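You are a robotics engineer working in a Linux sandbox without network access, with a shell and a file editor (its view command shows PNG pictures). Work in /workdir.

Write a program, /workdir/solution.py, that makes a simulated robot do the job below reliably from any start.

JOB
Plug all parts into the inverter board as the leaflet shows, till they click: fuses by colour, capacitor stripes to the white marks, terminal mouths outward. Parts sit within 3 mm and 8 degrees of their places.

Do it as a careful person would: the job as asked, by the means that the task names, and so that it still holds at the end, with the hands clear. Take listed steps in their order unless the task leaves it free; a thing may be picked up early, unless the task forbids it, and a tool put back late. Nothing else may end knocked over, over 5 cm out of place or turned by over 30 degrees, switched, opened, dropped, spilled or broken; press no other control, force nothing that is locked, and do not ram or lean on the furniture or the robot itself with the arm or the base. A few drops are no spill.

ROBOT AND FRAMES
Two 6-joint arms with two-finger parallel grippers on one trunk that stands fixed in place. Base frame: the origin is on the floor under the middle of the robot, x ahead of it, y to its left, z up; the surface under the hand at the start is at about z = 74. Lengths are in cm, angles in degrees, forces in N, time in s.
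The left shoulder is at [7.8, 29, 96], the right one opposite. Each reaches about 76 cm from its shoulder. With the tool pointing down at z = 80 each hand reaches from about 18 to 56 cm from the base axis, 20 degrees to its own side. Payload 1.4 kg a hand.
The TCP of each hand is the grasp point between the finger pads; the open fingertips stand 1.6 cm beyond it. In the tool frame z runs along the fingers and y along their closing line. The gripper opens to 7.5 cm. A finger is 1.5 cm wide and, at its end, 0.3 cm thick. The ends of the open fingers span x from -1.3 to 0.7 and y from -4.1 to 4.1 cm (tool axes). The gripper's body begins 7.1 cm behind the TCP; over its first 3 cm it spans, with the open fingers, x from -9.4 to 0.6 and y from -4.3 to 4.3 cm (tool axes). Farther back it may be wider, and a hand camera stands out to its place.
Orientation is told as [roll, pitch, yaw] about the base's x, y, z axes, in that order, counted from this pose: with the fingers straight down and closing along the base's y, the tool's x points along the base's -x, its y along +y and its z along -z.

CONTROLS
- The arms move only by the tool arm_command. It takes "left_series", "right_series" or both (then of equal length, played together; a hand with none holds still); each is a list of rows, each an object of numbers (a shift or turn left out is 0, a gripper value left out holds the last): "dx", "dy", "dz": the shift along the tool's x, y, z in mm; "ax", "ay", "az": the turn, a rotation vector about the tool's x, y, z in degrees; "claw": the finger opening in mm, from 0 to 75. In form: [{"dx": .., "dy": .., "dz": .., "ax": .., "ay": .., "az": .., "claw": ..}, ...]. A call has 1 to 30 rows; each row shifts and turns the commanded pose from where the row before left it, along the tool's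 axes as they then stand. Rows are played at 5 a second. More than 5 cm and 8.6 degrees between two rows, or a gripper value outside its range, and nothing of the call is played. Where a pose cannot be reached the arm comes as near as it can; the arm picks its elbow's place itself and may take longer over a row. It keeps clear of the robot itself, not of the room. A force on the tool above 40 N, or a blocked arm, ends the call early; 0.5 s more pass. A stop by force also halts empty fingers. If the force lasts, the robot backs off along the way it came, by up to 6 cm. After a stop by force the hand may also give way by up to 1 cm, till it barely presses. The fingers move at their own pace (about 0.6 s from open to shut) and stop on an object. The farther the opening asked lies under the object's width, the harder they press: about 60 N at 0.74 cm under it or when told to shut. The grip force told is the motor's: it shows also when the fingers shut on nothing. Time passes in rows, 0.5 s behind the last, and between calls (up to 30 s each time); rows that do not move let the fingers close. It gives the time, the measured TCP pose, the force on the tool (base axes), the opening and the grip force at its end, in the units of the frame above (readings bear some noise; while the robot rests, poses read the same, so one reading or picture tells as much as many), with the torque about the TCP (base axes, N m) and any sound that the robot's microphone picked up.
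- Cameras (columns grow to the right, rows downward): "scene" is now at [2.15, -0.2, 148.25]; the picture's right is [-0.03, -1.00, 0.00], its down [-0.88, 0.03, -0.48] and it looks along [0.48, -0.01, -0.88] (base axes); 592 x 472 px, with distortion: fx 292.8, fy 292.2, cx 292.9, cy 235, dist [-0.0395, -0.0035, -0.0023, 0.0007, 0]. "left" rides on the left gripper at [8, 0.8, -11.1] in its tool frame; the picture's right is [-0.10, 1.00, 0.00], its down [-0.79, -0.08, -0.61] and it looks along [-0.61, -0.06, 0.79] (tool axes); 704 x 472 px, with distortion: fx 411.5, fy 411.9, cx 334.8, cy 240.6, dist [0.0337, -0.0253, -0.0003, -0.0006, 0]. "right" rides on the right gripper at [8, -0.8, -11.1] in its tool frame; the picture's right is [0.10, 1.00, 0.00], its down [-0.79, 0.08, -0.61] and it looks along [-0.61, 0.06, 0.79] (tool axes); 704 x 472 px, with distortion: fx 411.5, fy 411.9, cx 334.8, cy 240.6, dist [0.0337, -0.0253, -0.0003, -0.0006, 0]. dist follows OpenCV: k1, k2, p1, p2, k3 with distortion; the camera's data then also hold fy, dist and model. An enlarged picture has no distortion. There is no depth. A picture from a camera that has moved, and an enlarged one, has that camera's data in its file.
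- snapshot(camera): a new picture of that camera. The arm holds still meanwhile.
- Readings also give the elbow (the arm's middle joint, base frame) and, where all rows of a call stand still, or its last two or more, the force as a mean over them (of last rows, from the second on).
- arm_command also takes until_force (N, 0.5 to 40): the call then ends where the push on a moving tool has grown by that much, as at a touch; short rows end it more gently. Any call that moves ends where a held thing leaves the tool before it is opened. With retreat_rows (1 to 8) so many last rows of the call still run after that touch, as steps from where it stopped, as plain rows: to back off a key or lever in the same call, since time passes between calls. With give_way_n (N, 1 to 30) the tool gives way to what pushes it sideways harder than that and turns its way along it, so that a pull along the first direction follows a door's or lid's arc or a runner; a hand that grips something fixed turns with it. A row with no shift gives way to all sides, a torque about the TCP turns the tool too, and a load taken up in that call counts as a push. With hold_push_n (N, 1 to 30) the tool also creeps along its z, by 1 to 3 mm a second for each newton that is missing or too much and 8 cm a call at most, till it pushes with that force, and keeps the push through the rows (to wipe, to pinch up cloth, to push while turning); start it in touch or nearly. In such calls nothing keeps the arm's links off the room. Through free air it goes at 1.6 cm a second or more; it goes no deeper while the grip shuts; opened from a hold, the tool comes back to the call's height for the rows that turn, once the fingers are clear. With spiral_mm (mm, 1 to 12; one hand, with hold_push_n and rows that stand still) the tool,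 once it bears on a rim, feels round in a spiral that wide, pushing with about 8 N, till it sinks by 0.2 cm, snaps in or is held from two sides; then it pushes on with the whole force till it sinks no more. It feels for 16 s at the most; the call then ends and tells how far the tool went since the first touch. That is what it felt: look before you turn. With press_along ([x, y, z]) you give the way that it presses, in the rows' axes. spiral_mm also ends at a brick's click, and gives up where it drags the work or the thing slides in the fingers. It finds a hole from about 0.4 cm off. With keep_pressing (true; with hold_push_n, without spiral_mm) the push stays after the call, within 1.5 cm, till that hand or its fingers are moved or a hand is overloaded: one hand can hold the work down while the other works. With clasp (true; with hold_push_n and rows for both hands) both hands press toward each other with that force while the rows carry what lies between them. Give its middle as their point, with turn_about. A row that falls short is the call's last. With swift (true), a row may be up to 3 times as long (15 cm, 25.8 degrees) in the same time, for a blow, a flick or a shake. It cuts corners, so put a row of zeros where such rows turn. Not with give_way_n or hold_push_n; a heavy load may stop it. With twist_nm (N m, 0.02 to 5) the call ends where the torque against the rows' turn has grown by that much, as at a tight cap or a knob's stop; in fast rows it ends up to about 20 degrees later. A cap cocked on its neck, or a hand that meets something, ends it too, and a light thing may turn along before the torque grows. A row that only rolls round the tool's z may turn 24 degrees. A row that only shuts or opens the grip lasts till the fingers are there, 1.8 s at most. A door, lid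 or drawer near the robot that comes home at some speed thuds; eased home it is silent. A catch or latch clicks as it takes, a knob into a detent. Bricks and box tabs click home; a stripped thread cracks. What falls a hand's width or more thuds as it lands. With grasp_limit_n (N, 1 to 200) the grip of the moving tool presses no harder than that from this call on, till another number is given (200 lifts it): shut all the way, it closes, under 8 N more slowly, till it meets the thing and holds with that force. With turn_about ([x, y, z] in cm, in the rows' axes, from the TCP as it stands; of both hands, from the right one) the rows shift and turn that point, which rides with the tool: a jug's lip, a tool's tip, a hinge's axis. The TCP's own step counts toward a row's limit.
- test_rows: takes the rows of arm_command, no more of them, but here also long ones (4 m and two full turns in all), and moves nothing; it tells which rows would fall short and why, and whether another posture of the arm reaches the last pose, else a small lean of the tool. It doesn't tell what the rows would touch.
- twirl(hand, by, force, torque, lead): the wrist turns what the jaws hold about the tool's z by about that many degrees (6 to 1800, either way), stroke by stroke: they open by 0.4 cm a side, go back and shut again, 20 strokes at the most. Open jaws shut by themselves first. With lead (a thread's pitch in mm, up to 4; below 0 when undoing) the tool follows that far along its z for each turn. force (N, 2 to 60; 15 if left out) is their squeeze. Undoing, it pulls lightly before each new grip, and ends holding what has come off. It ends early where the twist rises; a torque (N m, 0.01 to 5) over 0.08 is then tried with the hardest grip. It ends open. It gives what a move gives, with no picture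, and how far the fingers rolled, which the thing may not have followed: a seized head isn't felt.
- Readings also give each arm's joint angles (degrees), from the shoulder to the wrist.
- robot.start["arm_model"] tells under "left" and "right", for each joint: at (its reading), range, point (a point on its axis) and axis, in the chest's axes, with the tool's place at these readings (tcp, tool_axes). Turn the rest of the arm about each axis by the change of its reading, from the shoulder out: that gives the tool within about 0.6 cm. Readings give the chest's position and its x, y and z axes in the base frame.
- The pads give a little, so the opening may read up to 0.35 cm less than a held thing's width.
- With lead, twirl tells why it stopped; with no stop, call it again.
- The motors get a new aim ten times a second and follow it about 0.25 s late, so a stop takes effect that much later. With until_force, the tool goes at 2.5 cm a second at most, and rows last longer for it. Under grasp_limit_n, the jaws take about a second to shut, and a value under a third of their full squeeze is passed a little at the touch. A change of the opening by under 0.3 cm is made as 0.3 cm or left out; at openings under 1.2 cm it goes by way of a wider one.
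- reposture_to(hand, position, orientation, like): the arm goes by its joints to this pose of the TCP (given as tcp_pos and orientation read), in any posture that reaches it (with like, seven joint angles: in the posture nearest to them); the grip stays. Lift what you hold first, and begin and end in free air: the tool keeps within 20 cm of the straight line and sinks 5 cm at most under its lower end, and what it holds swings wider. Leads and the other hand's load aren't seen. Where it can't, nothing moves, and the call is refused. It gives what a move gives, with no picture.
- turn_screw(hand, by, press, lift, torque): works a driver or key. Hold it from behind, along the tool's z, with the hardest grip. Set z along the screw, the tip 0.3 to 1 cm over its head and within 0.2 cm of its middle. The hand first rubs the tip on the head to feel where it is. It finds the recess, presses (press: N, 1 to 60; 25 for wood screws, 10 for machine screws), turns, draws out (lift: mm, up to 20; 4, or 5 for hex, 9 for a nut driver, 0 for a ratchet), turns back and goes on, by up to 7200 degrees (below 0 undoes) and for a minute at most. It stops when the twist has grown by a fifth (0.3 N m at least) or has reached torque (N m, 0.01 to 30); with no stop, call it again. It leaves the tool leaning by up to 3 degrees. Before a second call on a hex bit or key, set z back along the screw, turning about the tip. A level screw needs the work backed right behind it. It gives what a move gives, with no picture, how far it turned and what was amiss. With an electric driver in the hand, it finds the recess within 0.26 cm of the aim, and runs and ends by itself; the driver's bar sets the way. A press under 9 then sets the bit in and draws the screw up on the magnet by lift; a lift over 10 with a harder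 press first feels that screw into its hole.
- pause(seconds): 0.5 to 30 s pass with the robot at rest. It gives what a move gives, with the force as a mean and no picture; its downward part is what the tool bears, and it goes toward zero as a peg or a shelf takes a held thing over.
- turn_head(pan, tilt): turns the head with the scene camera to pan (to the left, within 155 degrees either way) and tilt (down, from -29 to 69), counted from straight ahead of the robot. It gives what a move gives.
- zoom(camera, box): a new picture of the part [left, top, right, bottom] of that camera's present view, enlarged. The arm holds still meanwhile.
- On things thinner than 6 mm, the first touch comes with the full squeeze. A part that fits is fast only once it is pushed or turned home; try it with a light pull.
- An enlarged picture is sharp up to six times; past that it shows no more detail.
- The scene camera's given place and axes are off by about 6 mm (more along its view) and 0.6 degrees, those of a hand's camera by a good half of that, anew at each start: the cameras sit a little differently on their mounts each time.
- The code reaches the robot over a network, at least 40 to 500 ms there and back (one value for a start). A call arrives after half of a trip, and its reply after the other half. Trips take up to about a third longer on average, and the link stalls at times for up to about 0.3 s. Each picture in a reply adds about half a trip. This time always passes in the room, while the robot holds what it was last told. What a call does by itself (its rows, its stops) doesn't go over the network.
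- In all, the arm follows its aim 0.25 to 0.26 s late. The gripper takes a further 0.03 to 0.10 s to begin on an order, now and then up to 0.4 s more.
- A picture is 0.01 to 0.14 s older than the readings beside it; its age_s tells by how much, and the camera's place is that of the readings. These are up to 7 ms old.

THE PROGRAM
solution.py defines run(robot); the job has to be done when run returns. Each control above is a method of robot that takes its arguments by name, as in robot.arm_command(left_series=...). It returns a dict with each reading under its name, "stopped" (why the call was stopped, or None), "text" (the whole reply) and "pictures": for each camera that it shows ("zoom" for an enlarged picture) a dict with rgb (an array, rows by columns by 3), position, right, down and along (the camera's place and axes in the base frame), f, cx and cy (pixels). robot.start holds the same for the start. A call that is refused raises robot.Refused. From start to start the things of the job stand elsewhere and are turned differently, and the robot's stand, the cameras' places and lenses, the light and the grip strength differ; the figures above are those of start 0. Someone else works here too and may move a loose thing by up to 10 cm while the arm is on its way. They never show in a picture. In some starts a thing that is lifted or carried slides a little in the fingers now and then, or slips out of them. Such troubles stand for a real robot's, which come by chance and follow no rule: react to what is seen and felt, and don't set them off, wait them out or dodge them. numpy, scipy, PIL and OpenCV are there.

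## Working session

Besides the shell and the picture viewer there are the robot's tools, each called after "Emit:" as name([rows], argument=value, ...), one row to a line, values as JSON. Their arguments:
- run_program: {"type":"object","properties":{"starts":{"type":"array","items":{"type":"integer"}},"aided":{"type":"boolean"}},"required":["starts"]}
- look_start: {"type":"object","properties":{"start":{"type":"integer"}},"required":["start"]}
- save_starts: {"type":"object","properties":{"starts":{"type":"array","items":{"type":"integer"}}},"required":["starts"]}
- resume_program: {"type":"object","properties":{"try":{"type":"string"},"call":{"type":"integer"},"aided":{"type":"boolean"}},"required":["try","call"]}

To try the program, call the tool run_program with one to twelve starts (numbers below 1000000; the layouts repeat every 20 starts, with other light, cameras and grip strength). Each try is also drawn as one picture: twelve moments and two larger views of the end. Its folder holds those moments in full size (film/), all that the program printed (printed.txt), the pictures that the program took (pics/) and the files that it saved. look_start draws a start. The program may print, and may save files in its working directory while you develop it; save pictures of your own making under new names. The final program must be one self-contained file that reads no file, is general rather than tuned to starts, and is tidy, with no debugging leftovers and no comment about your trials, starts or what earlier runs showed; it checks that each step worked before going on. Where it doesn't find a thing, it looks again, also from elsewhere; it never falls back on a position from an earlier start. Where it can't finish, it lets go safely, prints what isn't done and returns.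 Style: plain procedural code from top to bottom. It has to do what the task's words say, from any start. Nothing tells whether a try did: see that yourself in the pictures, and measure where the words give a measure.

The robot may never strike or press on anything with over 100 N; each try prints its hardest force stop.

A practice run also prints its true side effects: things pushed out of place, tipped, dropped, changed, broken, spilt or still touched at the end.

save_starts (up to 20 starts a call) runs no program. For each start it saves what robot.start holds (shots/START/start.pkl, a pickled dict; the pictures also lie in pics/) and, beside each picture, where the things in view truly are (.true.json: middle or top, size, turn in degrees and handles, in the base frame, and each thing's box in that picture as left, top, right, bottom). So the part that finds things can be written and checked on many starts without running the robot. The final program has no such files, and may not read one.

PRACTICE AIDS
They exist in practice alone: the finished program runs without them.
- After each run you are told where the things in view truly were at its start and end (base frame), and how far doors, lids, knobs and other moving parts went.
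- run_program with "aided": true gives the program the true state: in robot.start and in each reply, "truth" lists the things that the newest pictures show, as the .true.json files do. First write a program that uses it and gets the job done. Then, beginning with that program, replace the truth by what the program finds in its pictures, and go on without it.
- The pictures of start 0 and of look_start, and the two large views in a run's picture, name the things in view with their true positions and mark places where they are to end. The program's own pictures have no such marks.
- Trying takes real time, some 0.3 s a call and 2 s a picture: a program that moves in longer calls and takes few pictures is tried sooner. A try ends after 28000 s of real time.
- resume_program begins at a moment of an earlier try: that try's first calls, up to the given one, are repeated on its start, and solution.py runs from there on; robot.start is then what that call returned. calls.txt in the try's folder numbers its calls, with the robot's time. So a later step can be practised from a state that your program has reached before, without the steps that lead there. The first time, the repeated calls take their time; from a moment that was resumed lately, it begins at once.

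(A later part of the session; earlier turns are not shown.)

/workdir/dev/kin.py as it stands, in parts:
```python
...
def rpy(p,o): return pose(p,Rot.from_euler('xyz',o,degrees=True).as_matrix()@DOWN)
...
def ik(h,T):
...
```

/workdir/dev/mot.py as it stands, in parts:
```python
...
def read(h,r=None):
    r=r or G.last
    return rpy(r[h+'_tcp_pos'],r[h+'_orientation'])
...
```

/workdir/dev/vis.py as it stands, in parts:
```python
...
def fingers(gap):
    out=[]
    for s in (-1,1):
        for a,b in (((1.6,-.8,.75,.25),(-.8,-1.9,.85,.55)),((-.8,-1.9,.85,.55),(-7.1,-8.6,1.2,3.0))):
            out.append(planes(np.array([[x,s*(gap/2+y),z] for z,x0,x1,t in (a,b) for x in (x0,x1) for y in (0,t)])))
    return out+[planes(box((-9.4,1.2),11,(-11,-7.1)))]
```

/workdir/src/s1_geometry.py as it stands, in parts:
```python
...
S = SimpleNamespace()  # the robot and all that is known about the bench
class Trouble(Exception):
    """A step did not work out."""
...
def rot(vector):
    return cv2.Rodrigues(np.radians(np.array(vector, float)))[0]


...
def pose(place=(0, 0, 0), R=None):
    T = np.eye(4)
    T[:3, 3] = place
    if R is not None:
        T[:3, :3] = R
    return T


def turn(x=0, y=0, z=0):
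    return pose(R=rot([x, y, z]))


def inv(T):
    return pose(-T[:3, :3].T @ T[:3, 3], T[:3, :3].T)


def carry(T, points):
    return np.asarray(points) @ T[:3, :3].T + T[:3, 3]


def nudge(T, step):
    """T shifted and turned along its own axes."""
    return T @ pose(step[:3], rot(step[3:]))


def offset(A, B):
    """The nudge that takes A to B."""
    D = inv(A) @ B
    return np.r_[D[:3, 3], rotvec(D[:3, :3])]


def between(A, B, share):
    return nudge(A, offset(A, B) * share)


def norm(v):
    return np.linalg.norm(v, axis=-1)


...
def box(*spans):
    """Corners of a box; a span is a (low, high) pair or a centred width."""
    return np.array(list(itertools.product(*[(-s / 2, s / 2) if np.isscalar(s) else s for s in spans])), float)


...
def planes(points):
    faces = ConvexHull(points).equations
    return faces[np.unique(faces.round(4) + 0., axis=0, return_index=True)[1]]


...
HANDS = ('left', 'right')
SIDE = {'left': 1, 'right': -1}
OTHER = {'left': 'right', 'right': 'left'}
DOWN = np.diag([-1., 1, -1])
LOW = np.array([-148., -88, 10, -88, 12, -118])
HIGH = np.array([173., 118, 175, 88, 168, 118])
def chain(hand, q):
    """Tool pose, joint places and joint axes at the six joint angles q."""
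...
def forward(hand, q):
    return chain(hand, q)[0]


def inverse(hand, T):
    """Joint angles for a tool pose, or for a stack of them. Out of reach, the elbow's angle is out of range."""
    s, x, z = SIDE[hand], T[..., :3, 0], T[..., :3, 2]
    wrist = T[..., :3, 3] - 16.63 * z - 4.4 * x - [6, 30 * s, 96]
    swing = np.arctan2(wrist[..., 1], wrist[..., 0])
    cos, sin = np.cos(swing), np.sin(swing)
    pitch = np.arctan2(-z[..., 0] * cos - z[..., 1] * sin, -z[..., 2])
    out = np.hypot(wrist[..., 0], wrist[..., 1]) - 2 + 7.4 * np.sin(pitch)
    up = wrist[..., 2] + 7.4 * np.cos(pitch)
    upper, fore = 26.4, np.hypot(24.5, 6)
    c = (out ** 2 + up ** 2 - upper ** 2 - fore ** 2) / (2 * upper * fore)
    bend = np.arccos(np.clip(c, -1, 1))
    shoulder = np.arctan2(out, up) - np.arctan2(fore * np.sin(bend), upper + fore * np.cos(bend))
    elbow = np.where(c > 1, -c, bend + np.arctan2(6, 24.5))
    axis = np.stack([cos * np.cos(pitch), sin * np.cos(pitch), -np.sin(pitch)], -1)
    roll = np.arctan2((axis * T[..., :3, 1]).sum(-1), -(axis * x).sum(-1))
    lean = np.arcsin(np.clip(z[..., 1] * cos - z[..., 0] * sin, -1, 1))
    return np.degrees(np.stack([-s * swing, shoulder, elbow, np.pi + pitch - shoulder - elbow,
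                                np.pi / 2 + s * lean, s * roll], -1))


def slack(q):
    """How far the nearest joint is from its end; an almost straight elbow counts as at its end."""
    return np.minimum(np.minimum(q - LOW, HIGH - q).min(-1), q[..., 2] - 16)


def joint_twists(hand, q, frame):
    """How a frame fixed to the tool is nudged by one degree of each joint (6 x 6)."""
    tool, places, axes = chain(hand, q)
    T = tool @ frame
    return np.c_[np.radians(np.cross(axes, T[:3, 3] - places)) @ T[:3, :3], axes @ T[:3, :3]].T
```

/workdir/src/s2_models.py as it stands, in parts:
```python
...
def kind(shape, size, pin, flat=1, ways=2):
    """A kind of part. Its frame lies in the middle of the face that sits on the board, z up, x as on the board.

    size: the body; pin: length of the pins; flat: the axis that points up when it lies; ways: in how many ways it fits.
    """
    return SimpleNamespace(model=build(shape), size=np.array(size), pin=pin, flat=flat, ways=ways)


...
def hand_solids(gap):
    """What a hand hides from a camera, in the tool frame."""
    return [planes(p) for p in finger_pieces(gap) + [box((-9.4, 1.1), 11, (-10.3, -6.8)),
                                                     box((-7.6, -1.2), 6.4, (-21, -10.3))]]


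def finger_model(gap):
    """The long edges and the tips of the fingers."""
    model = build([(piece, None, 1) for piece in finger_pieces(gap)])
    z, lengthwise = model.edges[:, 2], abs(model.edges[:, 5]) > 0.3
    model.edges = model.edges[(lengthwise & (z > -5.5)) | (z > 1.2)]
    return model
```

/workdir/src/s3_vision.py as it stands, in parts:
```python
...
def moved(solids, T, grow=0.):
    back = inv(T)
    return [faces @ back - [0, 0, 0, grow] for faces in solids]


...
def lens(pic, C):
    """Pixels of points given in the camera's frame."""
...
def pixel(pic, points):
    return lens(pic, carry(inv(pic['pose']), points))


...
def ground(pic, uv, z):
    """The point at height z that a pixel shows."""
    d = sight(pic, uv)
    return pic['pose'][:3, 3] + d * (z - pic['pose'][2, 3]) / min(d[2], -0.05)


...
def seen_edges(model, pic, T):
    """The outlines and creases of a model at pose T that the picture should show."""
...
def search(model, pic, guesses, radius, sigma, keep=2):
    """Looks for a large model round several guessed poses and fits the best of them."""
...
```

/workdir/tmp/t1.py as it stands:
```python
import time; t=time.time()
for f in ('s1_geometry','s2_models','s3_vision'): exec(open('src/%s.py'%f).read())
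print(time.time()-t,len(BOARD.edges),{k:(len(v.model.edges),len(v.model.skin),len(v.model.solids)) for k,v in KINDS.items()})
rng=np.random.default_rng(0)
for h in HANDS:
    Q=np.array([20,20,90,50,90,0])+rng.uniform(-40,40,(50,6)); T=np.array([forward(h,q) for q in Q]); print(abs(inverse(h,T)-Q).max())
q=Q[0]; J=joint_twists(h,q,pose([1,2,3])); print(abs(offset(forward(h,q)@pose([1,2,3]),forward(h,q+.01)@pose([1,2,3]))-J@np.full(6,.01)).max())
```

```bash
cd /workdir/src; sed -i 's/roll = np.arctan2((axis \* T/roll = np.arctan2(-(axis * T/' s1_geometry.py; cat > s4_arms.py <<'E'


# ---------------------------------------------------------------- readings and calibration
# Each arm has 24 corrections: joint offsets, joint give under load, a nudge of its base and one of its camera.

CORRECTION_MEAN = np.r_[np.zeros(6), 0, 0.05, 0.02, 0.27, 0.15, 0, np.zeros(12)]
CORRECTION_SIGMA = np.r_[0.7, 0.5, 0.5, 2.5, 1.8, 1.5, 0.01, 0.04, 0.04, 0.12, 0.2, 0.01,
                         1.2, 0.7, 0.7, 0.4, 0.5, 0.5, 0.3, 0.3, 0.3, 0.25, 0.25, 0.25]
BACKLASH = np.array([0.17, 0.07, 0.02, 0.05, 0.05, 0.06])


def call(name, **arguments):
    reply = getattr(S.robot, name)(**arguments)
    if 'left_tcp_pos' in reply:
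        S.now = reply
    return reply


def read_tool(hand):
    R = Rotation.from_euler('xyz', S.now[hand + '_orientation'], degrees=True).as_matrix()
    return pose(S.now[hand + '_tcp_pos'], R @ DOWN)


def gap(hand):
    return S.now[hand + '_finger_gap']


def joints(hand):
    """The joint readings, made finer with the reading of the tool's place."""
    q = np.delete(S.now[hand + '_joint angles'], 2)
    miss = carry(inv(forward(hand, q)), S.now[hand + '_tcp_pos'])
    return q + np.linalg.lstsq(joint_twists(hand, q, np.eye(4))[:3], miss, rcond=0.05)[0]


def loads(hand, q):
    """The torque (N m) that the arm's weight puts on each joint."""
    tool, places, axes = chain(hand, q)
    centres = np.vstack([(places[1:4] + places[2:5]) / 2, places[4], carry(tool, [-3.5, 0, -9])])
    weights = np.array([0.128, 0.098, 0.044, 0.039, 0.078]) * (np.arange(1, 6) >= np.arange(6)[:, None])
    arms = ((centres - places[:, None]) * weights[..., None]).sum(1)
    return arms[:, 0] * axes[:, 1] - arms[:, 1] * axes[:, 0]


def stand(hand):
    shoulder = pose([6, 30 * SIDE[hand], 96])
    return nudge(shoulder, S.correction[hand][12:18]) @ inv(shoulder)


def mount(hand):
    return nudge(S.mount[hand], S.correction[hand][18:])


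def true_joints(hand, q):
    return q + S.correction[hand][:6] + S.correction[hand][6:12] * loads(hand, q)


def settled_joints(hand):
    """The joint readings, less the play that the last motion has taken up."""
    q = joints(hand)
    return q - BACKLASH * S.way[hand]


def tool_at(hand, q):
    return stand(hand) @ forward(hand, true_joints(hand, q))


def tool(hand):
    """Where the tool truly is."""
    return tool_at(hand, settled_joints(hand))


def rough_joints(hand, T):
    """The readings at which the tool is about at T, or at each of a stack of poses."""
    c = S.correction[hand]
    return inverse(hand, inv(stand(hand)) @ T) - c[:6] - c[6:12] * [0, 10, 5.2, 0.4, 0, 0]


def solve(hand, T):
    """The readings at which the tool is truly at T."""
    q = rough_joints(hand, T)
    return q + inverse(hand, inv(stand(hand)) @ T) - true_joints(hand, q)


def weigh(information, shift, angle):
    """A whitening matrix for a fit, with a floor under its errors."""
    spread = np.linalg.inv(information + 1e-4 * np.eye(6)) + np.diag([shift ** 2] * 3 + [angle ** 2] * 3)
    return np.linalg.cholesky(np.linalg.inv(spread)).T


def calibrate(hand):
    """Fits the arm's corrections to all sightings of the board and of the hand's own fingers."""
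    for _ in range(3):
        c = S.correction[hand]
        A, b = [np.diag(1 / CORRECTION_SIGMA)], [(CORRECTION_MEAN - c) / CORRECTION_SIGMA]
        for q, seen, white in S.sightings[hand][-60:] + S.finger_sightings[hand]:
            frame = mount(hand) @ seen
            J = np.zeros((6, 24))
            J[:, 18:] = lever(seen)
            if q is None:
                miss = offset(frame, np.eye(4))
            else:
                miss = offset(tool_at(hand, q) @ frame, S.board)
                J[:, :6] = joint_twists(hand, true_joints(hand, q), frame)
                J[:, 6:12] = J[:, :6] * loads(hand, q)
                J[:, 12:18] = lever(inv(pose([6, 30 * SIDE[hand], 96])) @ S.board)
            trust = 1 if _ == 0 else 1 / np.sqrt(1 + norm(white @ miss) ** 2 / 25)
            A.append(trust * white @ J)
            b.append(trust * white @ miss)
        S.correction[hand] = c + np.linalg.lstsq(np.vstack(A), np.concatenate(b), rcond=None)[0]


def lever(T):
    """How a frame that lies at T in another is nudged by a nudge of that other (6 x 6)."""
    R = T[:3, :3]
    return np.block([[R.T, (np.radians(np.cross(np.eye(3), T[:3, 3])) @ R).T], [np.zeros((3, 3)), R.T]])


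# ---------------------------------------------------------------- pictures

def given_pose(pic):
    U, _, V = np.linalg.svd(np.c_[pic['right'], pic['down'], pic['along']])
    return pose(pic['position'], U @ V)


def hiders(skip=None):
    """The hands and the seated parts, as solids in the world."""
    solids = [s for hand in HANDS for s in moved(hand_solids(gap(hand)), tool(hand), 0.06)]
    for part in S.parts:
        if part.seated and part is not skip:
            solids += moved([planes(box(*part.kind.size[:2], (0, part.kind.size[2])))], part.pose, 0.08)
    return solids


def dress(pic, camera, skip):
    pic = dict(pic, camera=camera, hiders=hiders(skip))
    pic['pose'] = S.scene_fix @ given_pose(pic) if camera == 'scene' else tool(camera) @ mount(camera)
    return pic


def snapshot(camera, skip=None):
    pic = dress(call('snapshot', camera=camera)['pictures'][camera], camera, skip)
    S.lens[camera] = pic
    return pic


def zoom(camera, point, times, skip=None):
    """An enlarged picture round a point of the world."""
    whole = dict(S.lens[camera])
    if camera != 'scene':
        whole['pose'] = tool(camera) @ mount(camera)
    size = np.array(whole['rgb'].shape[1::-1])
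    corner = np.clip(pixel(whole, point) - size / times / 2, 0, size - size / times)
    reply = call('zoom', camera=camera, box=[int(v) for v in (*corner, *(corner + size / times))])
    return dress(reply['pictures']['zoom'], camera, skip)


# ---------------------------------------------------------------- moving
# S.aim holds the commanded joints. Friction keeps each joint behind its aim by S.lag, so fine moves aim that far ahead.

def rows_to(hand, aims):
    """Rows that take the commanded pose through the given joint angles."""
    rows, q, A = [], S.aim[hand], forward(hand, S.aim[hand])
    for aim in aims:
        for count in itertools.count(1):
            poses = [A] + [forward(hand, q + (aim - q) * (k + 1) / count) for k in range(count)]
            steps = np.array([offset(a, b) for a, b in zip(poses, poses[1:])])
            if norm(steps[:, :3]).max() < 4 and norm(steps[:, 3:]).max() < 8.4:
                break
        rows += [dict(zip(('dx', 'dy', 'dz', 'ax', 'ay', 'az'), (s * [10, 10, 10, 1, 1, 1]).tolist())) for s in steps]
        q, A = aim, poses[-1]
    return rows


def play(hand, aims, claw=None, rest=1, **options):
    """Plays a path of commanded joint angles. Returns the text of the replies."""
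    aims = [np.clip(aim, LOW + 0.3, HIGH - 0.3) for aim in aims]
    rows = rows_to(hand, aims) + [{'dx': 0.} for _ in range(rest)]
    if claw is not None:
        rows[0]['claw'] = float(np.clip(10 * claw, 0, 75))
    before, text = joints(hand), ''
    S.aim[hand] = aims[-1] if aims else S.aim[hand]
    for first in range(0, len(rows), 30):
        reply = call('arm_command', **{hand + '_series': rows[first:first + 30]}, **options)
        text += reply['text']
        if reply['stopped']:
            S.aim[hand], S.adrift[hand] = joints(hand), True
            raise Trouble('the %s arm was stopped: %s' % (hand, reply['stopped']))
    q = joints(hand)
    ahead = S.aim[hand] - q
    S.way[hand] = np.where(abs(q - before) > 0.15, np.sign(np.where(abs(ahead) > 0.2, ahead, q - before)), S.way[hand])
    return text


def anchor(hand):
    """Makes the commanded pose a known one again. The hand has to be in free air."""
    q = np.clip(joints(hand), LOW + 1, HIGH - 1)
    T = forward(hand, q)
    angles = Rotation.from_matrix(T[:3, :3] @ DOWN).as_euler('xyz', degrees=True)
    try:
        call('reposture_to', hand=hand, position=T[:3, 3].tolist(), orientation=angles.tolist(),
             like=np.insert(q, 2, 0).tolist())
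        S.adrift[hand] = False
    except S.robot.Refused:
        pass
    S.aim[hand] = q


def leading(hand, path):
    """Aims that make the joints follow a path of wanted angles in spite of their friction, and their ways of turning."""
    path = np.vstack([settled_joints(hand), path])
    way = np.sign(path[-1] - path[0]) * (abs(path[-1] - path[0]) > 0.12)
    lead = way * (np.where(way > 0, *S.lag[hand]) + BACKLASH)
    aims = path + np.where(way == 0, S.way[hand] * BACKLASH, lead)
    return list(aims), way


def glide(hand, goal, speed=2.5, learn=True, **options):
    """Moves the tool in a straight line to a true pose, at so many cm a second."""
    start, before = tool(hand), joints(hand)
    step = offset(start, goal)
    count = int(max(norm(step[:3]) * 5 / speed, norm(step[3:]) / speed, 1.5) + 0.5)
    aims, way = leading(hand, [solve(hand, between(start, goal, (k + 1) / count)) for k in range(count)])
    text = play(hand, aims, **{'rest': 2, **options})
    if learn:
        lag = (S.aim[hand] - joints(hand)) * way
        for side, known in zip((1, -1), S.lag[hand]):
            known += np.where((way == side) & (abs(joints(hand) - before) > 0.8), 0.5 * (np.clip(lag, 0, 2.2) - known), 0)
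    return text


def grip(hand, opening, **options):
    return play(hand, [], claw=opening, rest=3, **options)
E
cat > s5_room.py <<'E'


# ---------------------------------------------------------------- keeping clear of things
# An obstacle is a box: (pose of its middle, half sizes, name). A hand is a set of balls: rows of place and radius.

def block(T, *spans, name=''):
    corners = box(*spans)
    return T @ pose(corners.mean(0)), np.ptp(corners, axis=0) / 2, name


def part_blocks(part_kind, T, name=''):
    size = part_kind.size
    ends = part_kind.model.corners[part_kind.model.corners[:, 2] < -0.1]
    return [block(T, size[0], size[1], (0, size[2]), name=name),
            block(T, *zip(ends.min(0)[:2], ends.max(0)[:2]), (-part_kind.pin, 0), name=name)]


def finger_balls():
    """One finger, measured from the edge of the gap."""
    balls = []
    table = np.array([(z, *x, *y) for z, x, y in FINGER[::-1]])
    for z in (1.5, 1.0, 0.4, -0.3, -1.33, -2.4, -3.6, -5.2, -7.1):
        back, front, inner, outer = (np.interp(z, table[:, 0], column) for column in table[:, 1:].T)
        for x in np.linspace(back, front, 3 if z > 0 else 4 if z > -3 else 5):
            balls += [(x, y, z, 0.035 * (1.5 - z)) for y in (inner, outer)]
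    return np.array(balls)


FINGER_BALLS = finger_balls()
BODY_BALLS = np.array([(x, y, -8.7, 1.9) for x in (-8, -5.4, -2.8, -0.3) for y in (-4, -1.4, 1.4, 4)]
                      + [(-4.4, 0, -12.5, 3.8), (-4.4, 0, -16.6, 4.4), (1.5, 0, -12.6, 1.6), (4.5, 0, -12.6, 1.6),
                         (8.5, 0, -11.8, 3.1)])


def hand_balls(opening):
    finger = FINGER_BALLS + [0, opening / 2, 0, 0]
    return np.vstack([finger, finger * [1, -1, 1, 1], BODY_BALLS])


def placed(T, balls):
    return np.c_[carry(T, balls[:, :3]), balls[:, 3]]


def arm_balls(hand, q):
    """The links above the hand."""
    _, places, axes = chain(hand, true_joints(hand, q))
    centres = [places[2] + (places[3] - places[2]) * share for share in (0, 0.25, 0.5, 0.75, 1)]
    return placed(stand(hand), np.c_[centres + [places[4] + 4 * axes[4], places[4] - 4 * axes[4]],
                                     [6, 4.5, 4.5, 4.5, 4.6, 3.7, 3.7]])


def part_balls(part_kind):
    """Points all over a part, in its own frame."""
    (w, t, h), pin = part_kind.size, part_kind.pin
    points = itertools.product(np.linspace(-w / 2, w / 2, 3), (-t / 2, 0, t / 2), (0, h / 2, h))
    tips = part_kind.model.corners[part_kind.model.corners[:, 2] < 0.01 - pin]
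    points = np.vstack([list(points), box(*zip(tips.min(0)[:2], tips.max(0)[:2]), (-pin,))])
    return np.c_[points, np.zeros(len(points))]


def clearance(balls, blocks):
    """The least distance between the balls and the boxes; below 0 they overlap."""
    if not blocks:
        return 99.
    frames, halves = np.array([b[0] for b in blocks]), np.array([b[1] for b in blocks])
    beyond = abs((balls[:, :3] - frames[:, None, :3, 3]) @ frames[:, :3, :3]) - halves[:, None]
    x, y, z = np.moveaxis(beyond, -1, 0)
    outside = np.sqrt(np.maximum(x, 0) ** 2 + np.maximum(y, 0) ** 2 + np.maximum(z, 0) ** 2)
    return (outside + np.minimum(np.maximum(np.maximum(x, y), z), 0) - balls[:, 3]).min()


def near(blocks, point, distance):
    return [b for b in blocks if clearance(np.r_[point, 0][None], [b]) < distance]


def apart(a, b):
    """The least distance between two sets of balls."""
    return (np.sqrt(((a[:, None, :3] - b[:, :3]) ** 2).sum(-1)) - a[:, 3:] - b[:, 3]).min()


def obstacles(skip=None):
    blocks = list(S.fixtures)
    for part in S.parts:
        if part is not skip and part.pose is not None and part.hand is None:
            blocks += part_blocks(part.kind, part.pose, part.name)
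    return blocks


def held_by(hand):
    return next((part for part in S.parts if part.hand == hand), None)


def carried_balls(hand, opening):
    """The hand and what it holds, in the tool frame."""
    part = held_by(hand)
    return np.vstack([hand_balls(opening)] + ([placed(part.hold, part_balls(part.kind))] if part else []))


def path_room(hand, path, balls, blocks, other):
    """How much room is to spare along a path of joint angles. Less is asked for close to its two ends."""
    samples = [path[0]]
    for a, b in zip(path, path[1:]):
        count = int((abs(b - a) * [1, 1, 0.8, 0.5, 0.4, 0.3]).max() / 2.5) + 1
        samples += [a + (b - a) * (k + 1) / count for k in range(count)]
    ends, least = [tool_at(hand, path[0]), tool_at(hand, path[-1])], 99.
    for q in samples[1:-1]:
        T = tool_at(hand, q)
        away = min(norm(T[:3, 3] - end[:3, 3]) + 0.1 * norm(offset(end, T)[3:]) for end in ends)
        all_balls = np.vstack([placed(T, balls), arm_balls(hand, q)])
        room = min(clearance(all_balls, blocks), apart(all_balls[::2], other) - 0.5)
        least = min(least, room - min(0.3 + 0.3 * away, 2.2))
        if least < -1:
            break
    return least


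def route(hand, goal, opening):
    """A path of joint angles to the goal that keeps clear of everything: straight, or by one or two waypoints."""
    start, rest = joints(hand), OTHER[hand]
    balls, blocks = carried_balls(hand, opening), obstacles()
    other = np.vstack([placed(tool(rest), carried_balls(rest, gap(rest))), arm_balls(rest, joints(rest))])
    rng = np.random.default_rng(0)

    def raised(q, height):
        return rough_joints(hand, pose([0, 0, height]) @ tool_at(hand, q))

    paths = [[]]
    for height in (2, 4, 7, 11):
        paths += [[raised((start + goal) / 2, height)], [raised(start, height)], [raised(goal, height)],
                  [raised(start, height), raised(goal, height)]]
    for spread in np.linspace(0.2, 1.5, 150):
        shift = rng.normal(size=6) * [15, 15, 20, 30, 25, 40] * spread + np.array([0, -12, 5, 0, 0, 0]) * spread
        paths.append([start + (goal - start) * share + shift for share in ((0.5,), (0.1, 0.9))[rng.integers(2)]])
    best = (-99, None)
    for vias in paths:
        if all(slack(q) > 1.5 for q in vias):
            room = path_room(hand, [start] + vias + [goal], balls, blocks, other)
            best = max(best, (room, vias), key=lambda b: b[0])
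            if room > 0:
                break
    if best[0] < -0.9:
        raise Trouble('no clear way for the %s arm' % hand)
    return best[1] + [goal]


def travel(hand, goal, claw=None, rest=2):
    """Takes the arm through free air to a true pose or to given joint angles."""
    if S.adrift[hand]:
        anchor(hand)
    goal = solve(hand, goal) if np.ndim(goal) == 2 else np.array(goal, float)
    path = route(hand, goal, max(gap(hand), claw or 0))
    last = goal - ([joints(hand)] + path)[-2]
    way = np.clip(last / 1.5, -1, 1)
    path[-1] = goal + way * np.where(way > 0, *S.lag[hand])
    slow = path[-1] - last * min(0.5, 2.5 / max(abs(last).max(), 0.1))
    play(hand, path[:-1] + [slow, path[-1]], claw, rest)


PARKED = np.array([-62., -8, 112, 72, 90, 0])


def park(hand, claw=None):
    if abs(joints(hand) - PARKED).max() > 5:
        travel(hand, PARKED, claw, rest=0)
E
cat > s6_setup.py <<'E'


# ---------------------------------------------------------------- getting to know the bench

def begin(robot):
    S.robot, S.now = robot, robot.start
    S.correction = {hand: CORRECTION_MEAN.copy() for hand in HANDS}
    S.mount = {hand: inv(read_tool(hand)) @ given_pose(robot.start['pictures'][hand]) for hand in HANDS}
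    S.aim = {hand: joints(hand) for hand in HANDS}
    S.way = {hand: np.zeros(6) for hand in HANDS}
    S.lag = {hand: np.array([[0.4, 1.05, 0.8, 0.6, 0.7, 0.55], [0.4, 1.3, 1.1, 0.65, 0.7, 0.55]]) for hand in HANDS}
    S.adrift = {hand: True for hand in HANDS}
    S.sightings = {hand: [] for hand in HANDS}
    S.finger_sightings = {hand: [] for hand in HANDS}
    S.lens = {hand: dict(robot.start['pictures'][hand]) for hand in HANDS}
    S.scene_fix, S.parts = np.eye(4), []
    S.fixtures = [block(np.eye(4), (0, 200), 400, (0, TABLE_Z + 7), name='bench')]


def find_board():
    """Finds the board in the scene picture, lays the world frame on it and corrects the scene camera."""
    whole = snapshot('scene')
    r, g, b = np.moveaxis(whole['rgb'].astype(np.float32), -1, 0)
    green = cv2.morphologyEx(((g > 1.35 * r) & (g > 1.1 * b)).astype(np.uint8), cv2.MORPH_CLOSE, np.ones((5, 5)))
    _, _, stats, middles = cv2.connectedComponentsWithStats(green)
    for k in np.argsort(-stats[1:, 4])[:3] + 1:
        middle = ground(whole, middles[k], BOARD_Z)
        pic = zoom('scene', middle, 3.6)
        guesses = [pose(middle, rot([0, 0, yaw])) for yaw in range(-180, 180, 3)]
        T, _, quality = search(BOARD, pic, guesses, 40, [2, 2, 2, 1, 1, 4], keep=3)
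        if quality > 0.45:
            S.board = pose([T[0, 3], T[1, 3], BOARD_Z], rot([0, 0, np.degrees(np.arctan2(T[1, 0], T[0, 0]))]))
            S.scene_fix = S.board @ inv(T) @ S.scene_fix
            snapshot('scene')
            return
    raise Trouble('the board is not in sight')


def sight_board(pic, wide=False):
    """Fits the board in a hand's picture and lets the arm's calibration learn from it. Returns its pose or None."""
    hand = pic['camera']
    if wide:
        guesses = [pic['pose'] @ turn(z=a) @ inv(pic['pose']) @ S.board for a in (-6, -3, 0, 3, 6)]
        T, information, quality = search(BOARD, pic, guesses, 80, [2, 2, 2, 4, 4, 4])
    else:
        T, information, quality = fit(BOARD, [pic], S.board, [0.5] * 3 + [1] * 3, reaches=(7, 5, 4, 3, 2, 1.5, 1.2, 1.2))
    if quality < 0.42:
        return None
    S.sightings[hand].append((settled_joints(hand), inv(pic['pose']) @ T, weigh(information, 0.05, 0.08)))
    return T


def sight_fingers(pic):
    hand, T = pic['camera'], tool(pic['camera'])
    model, pic = finger_model(gap(hand)), dict(pic, hiders=[])
    T, information, quality = search(model, pic, [T], 28, [0.4] * 3 + [0.3] * 3)
    if quality > 0.3:
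        S.finger_sightings[hand].append((None, inv(pic['pose']) @ T, weigh(information, 0.04, 0.25)))


def board_views(hand):
    """Postures, as unlike each other as may be, from which the hand's camera sees the board."""
    rng, views = np.random.default_rng(1), []
    blocks, balls = obstacles(), hand_balls(7.5)
    for _ in range(4000):
        R = rot([*rng.uniform(-38, 38, 2), 0]) @ rot([0, 0, rng.uniform(-180, 180)]) @ DOWN
        aim = carry(mount(hand), np.array([0, -0.2, 1]) * rng.uniform(19, 27))
        T = pose(carry(S.board, [rng.uniform(-6, 6), rng.uniform(-4, 2), 0]) - R @ aim, R)
        q = rough_joints(hand, T)
        if slack(q) > 6 and T[2, 3] > 84 and clearance(placed(T, balls), blocks) > 3.5:
            views.append(q)
    views = np.array(views)
    scale = np.array([2, 1.5, 1, 1, 1.3, 0.5])
    chosen = [views[norm((views - [30, 30, 85, 60, 90, 0]) * scale).argmin()]]
    while len(chosen) < 7:
        chosen.append(views[norm((views[:, None] - chosen) * scale).min(1).argmax()])
    return chosen[:1] + sorted(chosen[1:], key=lambda q: q[5])


def calibrate_arm(hand):
    for n, q in enumerate(board_views(hand)):
        travel(hand, q, claw=(7.5, 2, 4.5)[n % 3], rest=3)
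        pic = snapshot(hand)
        if n < 3:
            sight_fingers(pic)
        sight_board(pic, wide=True)
        calibrate(hand)
    if len(S.sightings[hand]) < 4:
        raise Trouble('the %s camera does not find the board' % hand)
E
cd /workdir; cat > dev/tail.py <<'E'


# ======== dev only
import pickle, time, builtins, traceback
np.set_printoptions(precision=2,suppress=True,linewidth=200)
LOG=[]; _call=call
def say(*a):
    with open('out.txt','a') as f: builtins.print('[%d %.0fs]'%(len(LOG),S.now['clock']),*[('%.2f'%x if isinstance(x,(float,np.floating)) else x) for x in a],file=f)
def call(name,**k):
    r=_call(name,**k); LOG.append((name,k))
    if r.get('truth'): S.truth=r['truth']
    s=[l for l in r['text'].split('\n') if not l.startswith(('left_','right_','clock','chest','head pan')) and l.strip()]
    if s and name not in('snapshot','zoom'): say('  text:',' | '.join(s)[:300])
    return r
_dress=dress
def dress(pic,camera,skip):
    p=_dress(pic,camera,skip)
    pickle.dump(({k:v for k,v in p.items() if k!='rgb'},{h:(tool(h),gap(h)) for h in HANDS},[(q.name,q.pose,q.hand,q.hold,q.seated) for q in S.parts],getattr(S,'board',None),getattr(S,'truth',None)),open('p%03d.pkl'%len(LOG),'wb'))
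    return p
def overlay(pic,items,k=1,gamma=0.8):
    im=cv2.resize((255*(pic['rgb'][:,:,::-1]/255.)**gamma).astype(np.uint8),None,fx=k,fy=k,interpolation=cv2.INTER_CUBIC)
    for model,T in items:
        E=seen_edges(model,pic,T)
        for u,v in (pixel(pic,carry(T,E[:,:3]))+.5)*k-.5: cv2.circle(im,(int(u*16),int(v*16)),12,(0,0,255),-1,cv2.LINE_AA,4)
    return im
def show(tag,pic,items): cv2.imwrite('o%03d_%s.jpg'%(len(LOG),tag.replace(' ','_')),overlay(pic,items))
TN={'smoothing capacitor':'capacitor','changeover relay':'relay','blade fuse':'yellow fuse','driver module':'driver','terminal plug':'terminal','heat sink':'heat sink','drive transformer':'transformer','ring choke':'choke'}
def truth_pose(q):
    k=KINDS[TN[q['name']]]; R=rot([0,0,q['yaw']])
    if q['tilt']>40: R=R@(rot([0,-q['tilt'],0]) if k.flat==0 else rot([q['tilt'],0,0]))
    return pose(q['centre'],R)@pose([0,0,-(k.size[2]-k.pin)/2])
E
cat > build.py <<'E'
import sys,glob
src=''.join(open(f).read() for f in sorted(glob.glob('/workdir/src/s*.py')))
for f in sys.argv[1:]: src+=open(f).read()
open('/workdir/solution.py','w').write(src); compile(src,'solution.py','exec')
E
python3 tmp/t1.py | tail -3; python3 - <<'E'
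import sys; sys.path.insert(0,'dev')
from kin import *
print(ik('left',rpy([18,52,100],[0,0,60])))
E
```

```text
1.4921397450962104e-13
1.5631940186722204e-13
3.962328646213258e-06
[-61.18   4.99  94.84  80.17  90.    -1.18]
```

```bash
cd /workdir; sed -i 's/PARKED = .*/PARKED = np.array([-61., 5, 95, 80, 90, 0])/' src/s5_room.py; cat > dev/e1.py <<'E'
def setup(robot):
    begin(robot); S.truth=robot.start.get('truth')
    for h in HANDS: park(h)
    call('turn_head',pan=0,tilt=58); find_board(); truth=S.truth=call('snapshot',camera='scene').get('truth')
    S.fixtures.append(block(S.board,60,(21,40),(-2,28),name='leaflet'))
    for h in HANDS:
        calibrate_arm(h); park(h); say(h,len(S.sightings[h]),len(S.finger_sightings[h]),S.correction[h])
    S.fixtures[0]=block(np.eye(4),(0,200),400,(0,TABLE_Z+2.5),name='bench')
    for q in truth or []:
        if q['name'] in TN: S.parts.append(SimpleNamespace(name=TN[q['name']],kind=KINDS[TN[q['name']]],pose=truth_pose(q),hand=None,hold=None,seated=False))
def top_grasp(k,axis,flip,tip):
    x=np.array([0,flip,0.]) if axis==0 else np.array([flip,0,0.]); z=np.array([0,0,-1.])
    return pose([0,0,tip+1.5],np.c_[x,np.cross(z,x),z])@pose([.3,0,0])
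def state(h): return 'F',np.array(S.now[h+'_ft_force']),'gap',gap(h),'gf',S.now[h+'_grasp_force']
def run(robot):
    setup(robot)
    for h,name,slot,axis,tip in (('left','capacitor',(-5.2,5.2,0),1,1.7),('left','yellow fuse',(-1.4,-4.8,1.3),1,.5),('right','relay',(2,0,1),1,1.2),('right','terminal',(11.8,.2,.9),1,.45)):
      try:
        ps=[p for p in S.parts if p.name==name and p.pose[2,2]>.9]
        if not ps: continue
        p=ps[0]; k=p.kind; target=S.board@pose(slot)
        if name=='yellow fuse': k=p.kind=KINDS['orange fuse']
        G=max([top_grasp(k,a,f,tip) for a in(0,1) for f in(1,-1)],key=lambda G:min(slack(solve(h,p.pose@G)),slack(solve(h,target@G)),12)+3*abs(G[axis,1]))
        w=abs(G[:3,1])@k.size
        travel(h,pose([0,0,k.size[2]-tip+1.5])@p.pose@G,claw=w+1.4,rest=3)
        pic=zoom(h,carry(p.pose,[0,0,k.size[2]/2]),2.4); T,_,q=search(k.model,pic,[p.pose],70,[1,1,.3,1,1,6]); say(name,'seen',q,offset(p.pose,T)); show('pick',pic,[(k.model,T)]); p.pose=T
        glide(h,pose([0,0,k.size[2]-tip+.3])@T@G); say('pre',offset(T@G,tool(h)))
        glide(h,T@G); say('at',offset(T@G,tool(h)),*state(h))
        grip(h,0); say('grip',offset(T@G,tool(h)),*state(h)); p.hold=inv(tool(h))@T; p.hand=h
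        for dz in (.6,1.2,3): glide(h,pose([0,0,dz])@T@G,learn=False); say('lift',dz,offset(T@G,tool(h)),*state(h))
        travel(h,pose([0,0,3.5])@target@inv(p.hold),rest=3)
        def look():
            pic=snapshot(h); B=sight_board(pic); calibrate(h)
            z=zoom(h,carry(tool(h)@p.hold,[0,0,k.size[2]/2]),2.8); T,info,q=fit(k.model,[z],tool(h)@p.hold,[.3,.05,.3,1.5,5,1.5 if k.flat else 5],frame=inv(p.hold),reaches=(9,7,5,4,3,2,1.5,1.5))
            say('look q',q,'dhold',offset(p.hold,inv(tool(h))@T),'board',None if B is None else offset(target,B@pose(slot))); p.hold=inv(tool(h))@T
            show('hold',z,[(k.model,T),(BOARD,S.board)])
        look()
        def where(): return offset(target,tool(h)@p.hold)
        for off in ((0,0),(0,0),(.1,0),(0,.1),(-.2,0),(0,-.2),(.3,0),(0,.3),(0,0)):
            A=target@pose([*off,0])@inv(p.hold)
            glide(h,pose([0,0,k.pin+2.6])@A,speed=4)
            glide(h,pose([0,0,k.pin+.3])@A); a=where()
            glide(h,pose([0,0,k.pin-.6])@A,learn=False); say('off',off,'above',a,'down',where(),*state(h))
            if off==(0,0): look()
        for d in (.5,1,1.5,2,3,4,5,6):
            t=play(h,[leading(h,[solve(h,pose([0,0,k.pin-.6-d])@A)])[0][-1]],rest=2); say('push',d,where(),*state(h))
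            if 'click' in t: break
        look()
        glide(h,tool(h),learn=False); grip(h,w+1.); p.hand=None; p.pose=target; glide(h,pose([0,0,4])@tool(h),learn=False)
        z=zoom(h,target[:3,3],2.4); T,_,q=fit(k.model,[z],target,[.3,.3,.3,3,3,3]); say('seat',q,offset(target,T)); show('seat',z,[(k.model,T)]); p.seated=True
      except Trouble as e:
        say('TROUBLE',e); grip(h,w+1); p.hand=None; glide(h,pose([0,0,5])@tool(h))
      travel(h,pose([0,0,6])@tool(h)); park(h)
E
python3 build.py dev/tail.py dev/e1.py
```

```text
(no output)
```

Emit:
run_program(starts=[0,2], aided=true)

```text
start 0: the program ran to its end; ended at 512 s after 279 calls; force stops 0; side effects: none; picture: runs/010_start0/film.png
truly, at the start (base frame, cm): smoothing capacitor middle [55.0, 34.1, 75.2], turned -141.0 degrees; smoothing capacitor middle [33.4, 14.5, 77.0], turned -91.0 degrees; smoothing capacitor middle [40.6, 14.3, 77.0], turned -91.0 degrees; heat sink middle [60.8, -27.9, 75.2], turned 28.0 degrees; drive transformer middle [71.3, -32.7, 75.5], turned -133.0 degrees; ring choke middle [56.0, 12.3, 74.8], turned -39.0 degrees; changeover relay middle [58.8, -15.0, 75.0], turned -89.0 degrees; changeover relay middle [34.6, -32.2, 76.6], turned -94.0 degrees; blade fuse middle [26.3, 27.7, 74.4], turned 128.0 degrees; blade fuse middle [49.1, 32.9, 74.4], turned -65.0 degrees; blade fuse middle [26.2, 14.6, 75.9], turned -91.0 degrees; driver module middle [54.3, -7.4, 74.6], turned -89.0 degrees; terminal plug middle [41.8, -32.6, 75.9], turned -94.0 degrees; terminal plug middle [24.6, -10.0, 74.8], turned -144.0 degrees; parts holder middle [37.1, 17.8, 74.7], turned -91.0 degrees; parts holder middle [38.4, -29.0, 74.7], turned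 -94.0 degrees
truly, at the end (base frame, cm): smoothing capacitor middle [55.0, 34.1, 75.2], turned -141.0 degrees; smoothing capacitor middle [59.0, 0.6, 75.3], turned -90.0 degrees; smoothing capacitor middle [40.3, 14.4, 77.0], turned -92.0 degrees; heat sink middle [60.8, -27.9, 75.2], turned 28.0 degrees; drive transformer middle [71.3, -32.7, 75.5], turned -133.0 degrees; ring choke middle [56.0, 12.3, 74.8], turned -39.0 degrees; changeover relay middle [58.8, -15.0, 75.0], turned -89.0 degrees; changeover relay middle [42.5, -6.5, 78.5], turned -90.0 degrees; blade fuse middle [26.3, 27.7, 74.4], turned 128.0 degrees; blade fuse middle [49.1, 32.9, 74.4], turned -65.0 degrees; blade fuse middle [36.5, -2.7, 77.5], turned -90.0 degrees; driver module middle [54.3, -7.4, 74.6], turned -89.0 degrees; terminal plug middle [42.7, -16.3, 77.7], turned -90.0 degrees; terminal plug middle [24.6, -10.0, 74.8], turned -144.0 degrees; multimeter middle [28.5, 51.5, 75.1], turned -90.0 degrees; fuse tin middle [39.0, 50.5, 75.0], turned -90.0 degrees

start 2: the program ran to its end; ended at 391 s after 220 calls; force stops 0; side effects: none; picture: runs/010_start2/film.png
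truly, at the start (base frame, cm): smoothing capacitor middle [60.5, 14.2, 75.2], turned -82.0 degrees; smoothing capacitor middle [36.9, 11.8, 77.0], turned -90.0 degrees; smoothing capacitor middle [44.1, 11.8, 77.0], turned -90.0 degrees; heat sink middle [58.8, -30.4, 75.2], turned 80.0 degrees; drive transformer middle [29.4, -10.0, 75.5], turned -174.0 degrees; ring choke middle [33.3, 24.6, 74.8], turned 78.0 degrees; changeover relay middle [56.5, 4.8, 75.0], turned 75.0 degrees; changeover relay middle [54.0, -19.6, 75.0], turned -93.0 degrees; blade fuse middle [29.7, 18.6, 75.9], turned -90.0 degrees; blade fuse middle [53.9, 26.8, 74.4], turned 126.0 degrees; blade fuse middle [25.7, 4.7, 74.4], turned 62.0 degrees; driver module middle [55.7, -6.0, 74.6], turned 87.0 degrees; terminal plug middle [43.2, -37.8, 75.9], turned -93.0 degrees; terminal plug middle [28.8, -36.9, 75.9], turned -93.0 degrees; parts holder middle [40.5, 15.2, 74.7], turned -90.0 degrees; parts holder middle [39.8, -34.1, 74.7], turned -93.0 degrees
truly, at the end (base frame, cm): smoothing capacitor middle [60.5, 14.2, 75.2], turned -82.0 degrees; smoothing capacitor middle [47.5, -4.7, 78.5], turned -96.0 degrees; smoothing capacitor middle [44.1, 11.9, 77.0], turned -91.0 degrees; heat sink middle [58.8, -30.4, 75.2], turned 80.0 degrees; drive transformer middle [29.4, -10.0, 75.5], turned -174.0 degrees; ring choke middle [33.3, 24.6, 74.8], turned 78.0 degrees; changeover relay middle [56.5, 4.8, 75.0], turned 75.0 degrees; changeover relay middle [54.0, -19.6, 75.0], turned -93.0 degrees; blade fuse middle [40.4, -8.1, 77.1], turned -104.0 degrees; blade fuse middle [53.9, 26.8, 74.4], turned 126.0 degrees; blade fuse middle [25.7, 4.7, 74.4], turned 62.0 degrees; driver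 module middle [55.7, -6.0, 74.6], turned 87.0 degrees; terminal plug middle [42.7, -21.3, 77.7], turned -90.0 degrees; terminal plug middle [28.8, -36.9, 75.9], turned -93.0 degrees; multimeter middle [28.5, 46.5, 75.1], turned -90.0 degrees; fuse tin middle [39.0, 45.5, 75.0], turned -90.0 degrees
```

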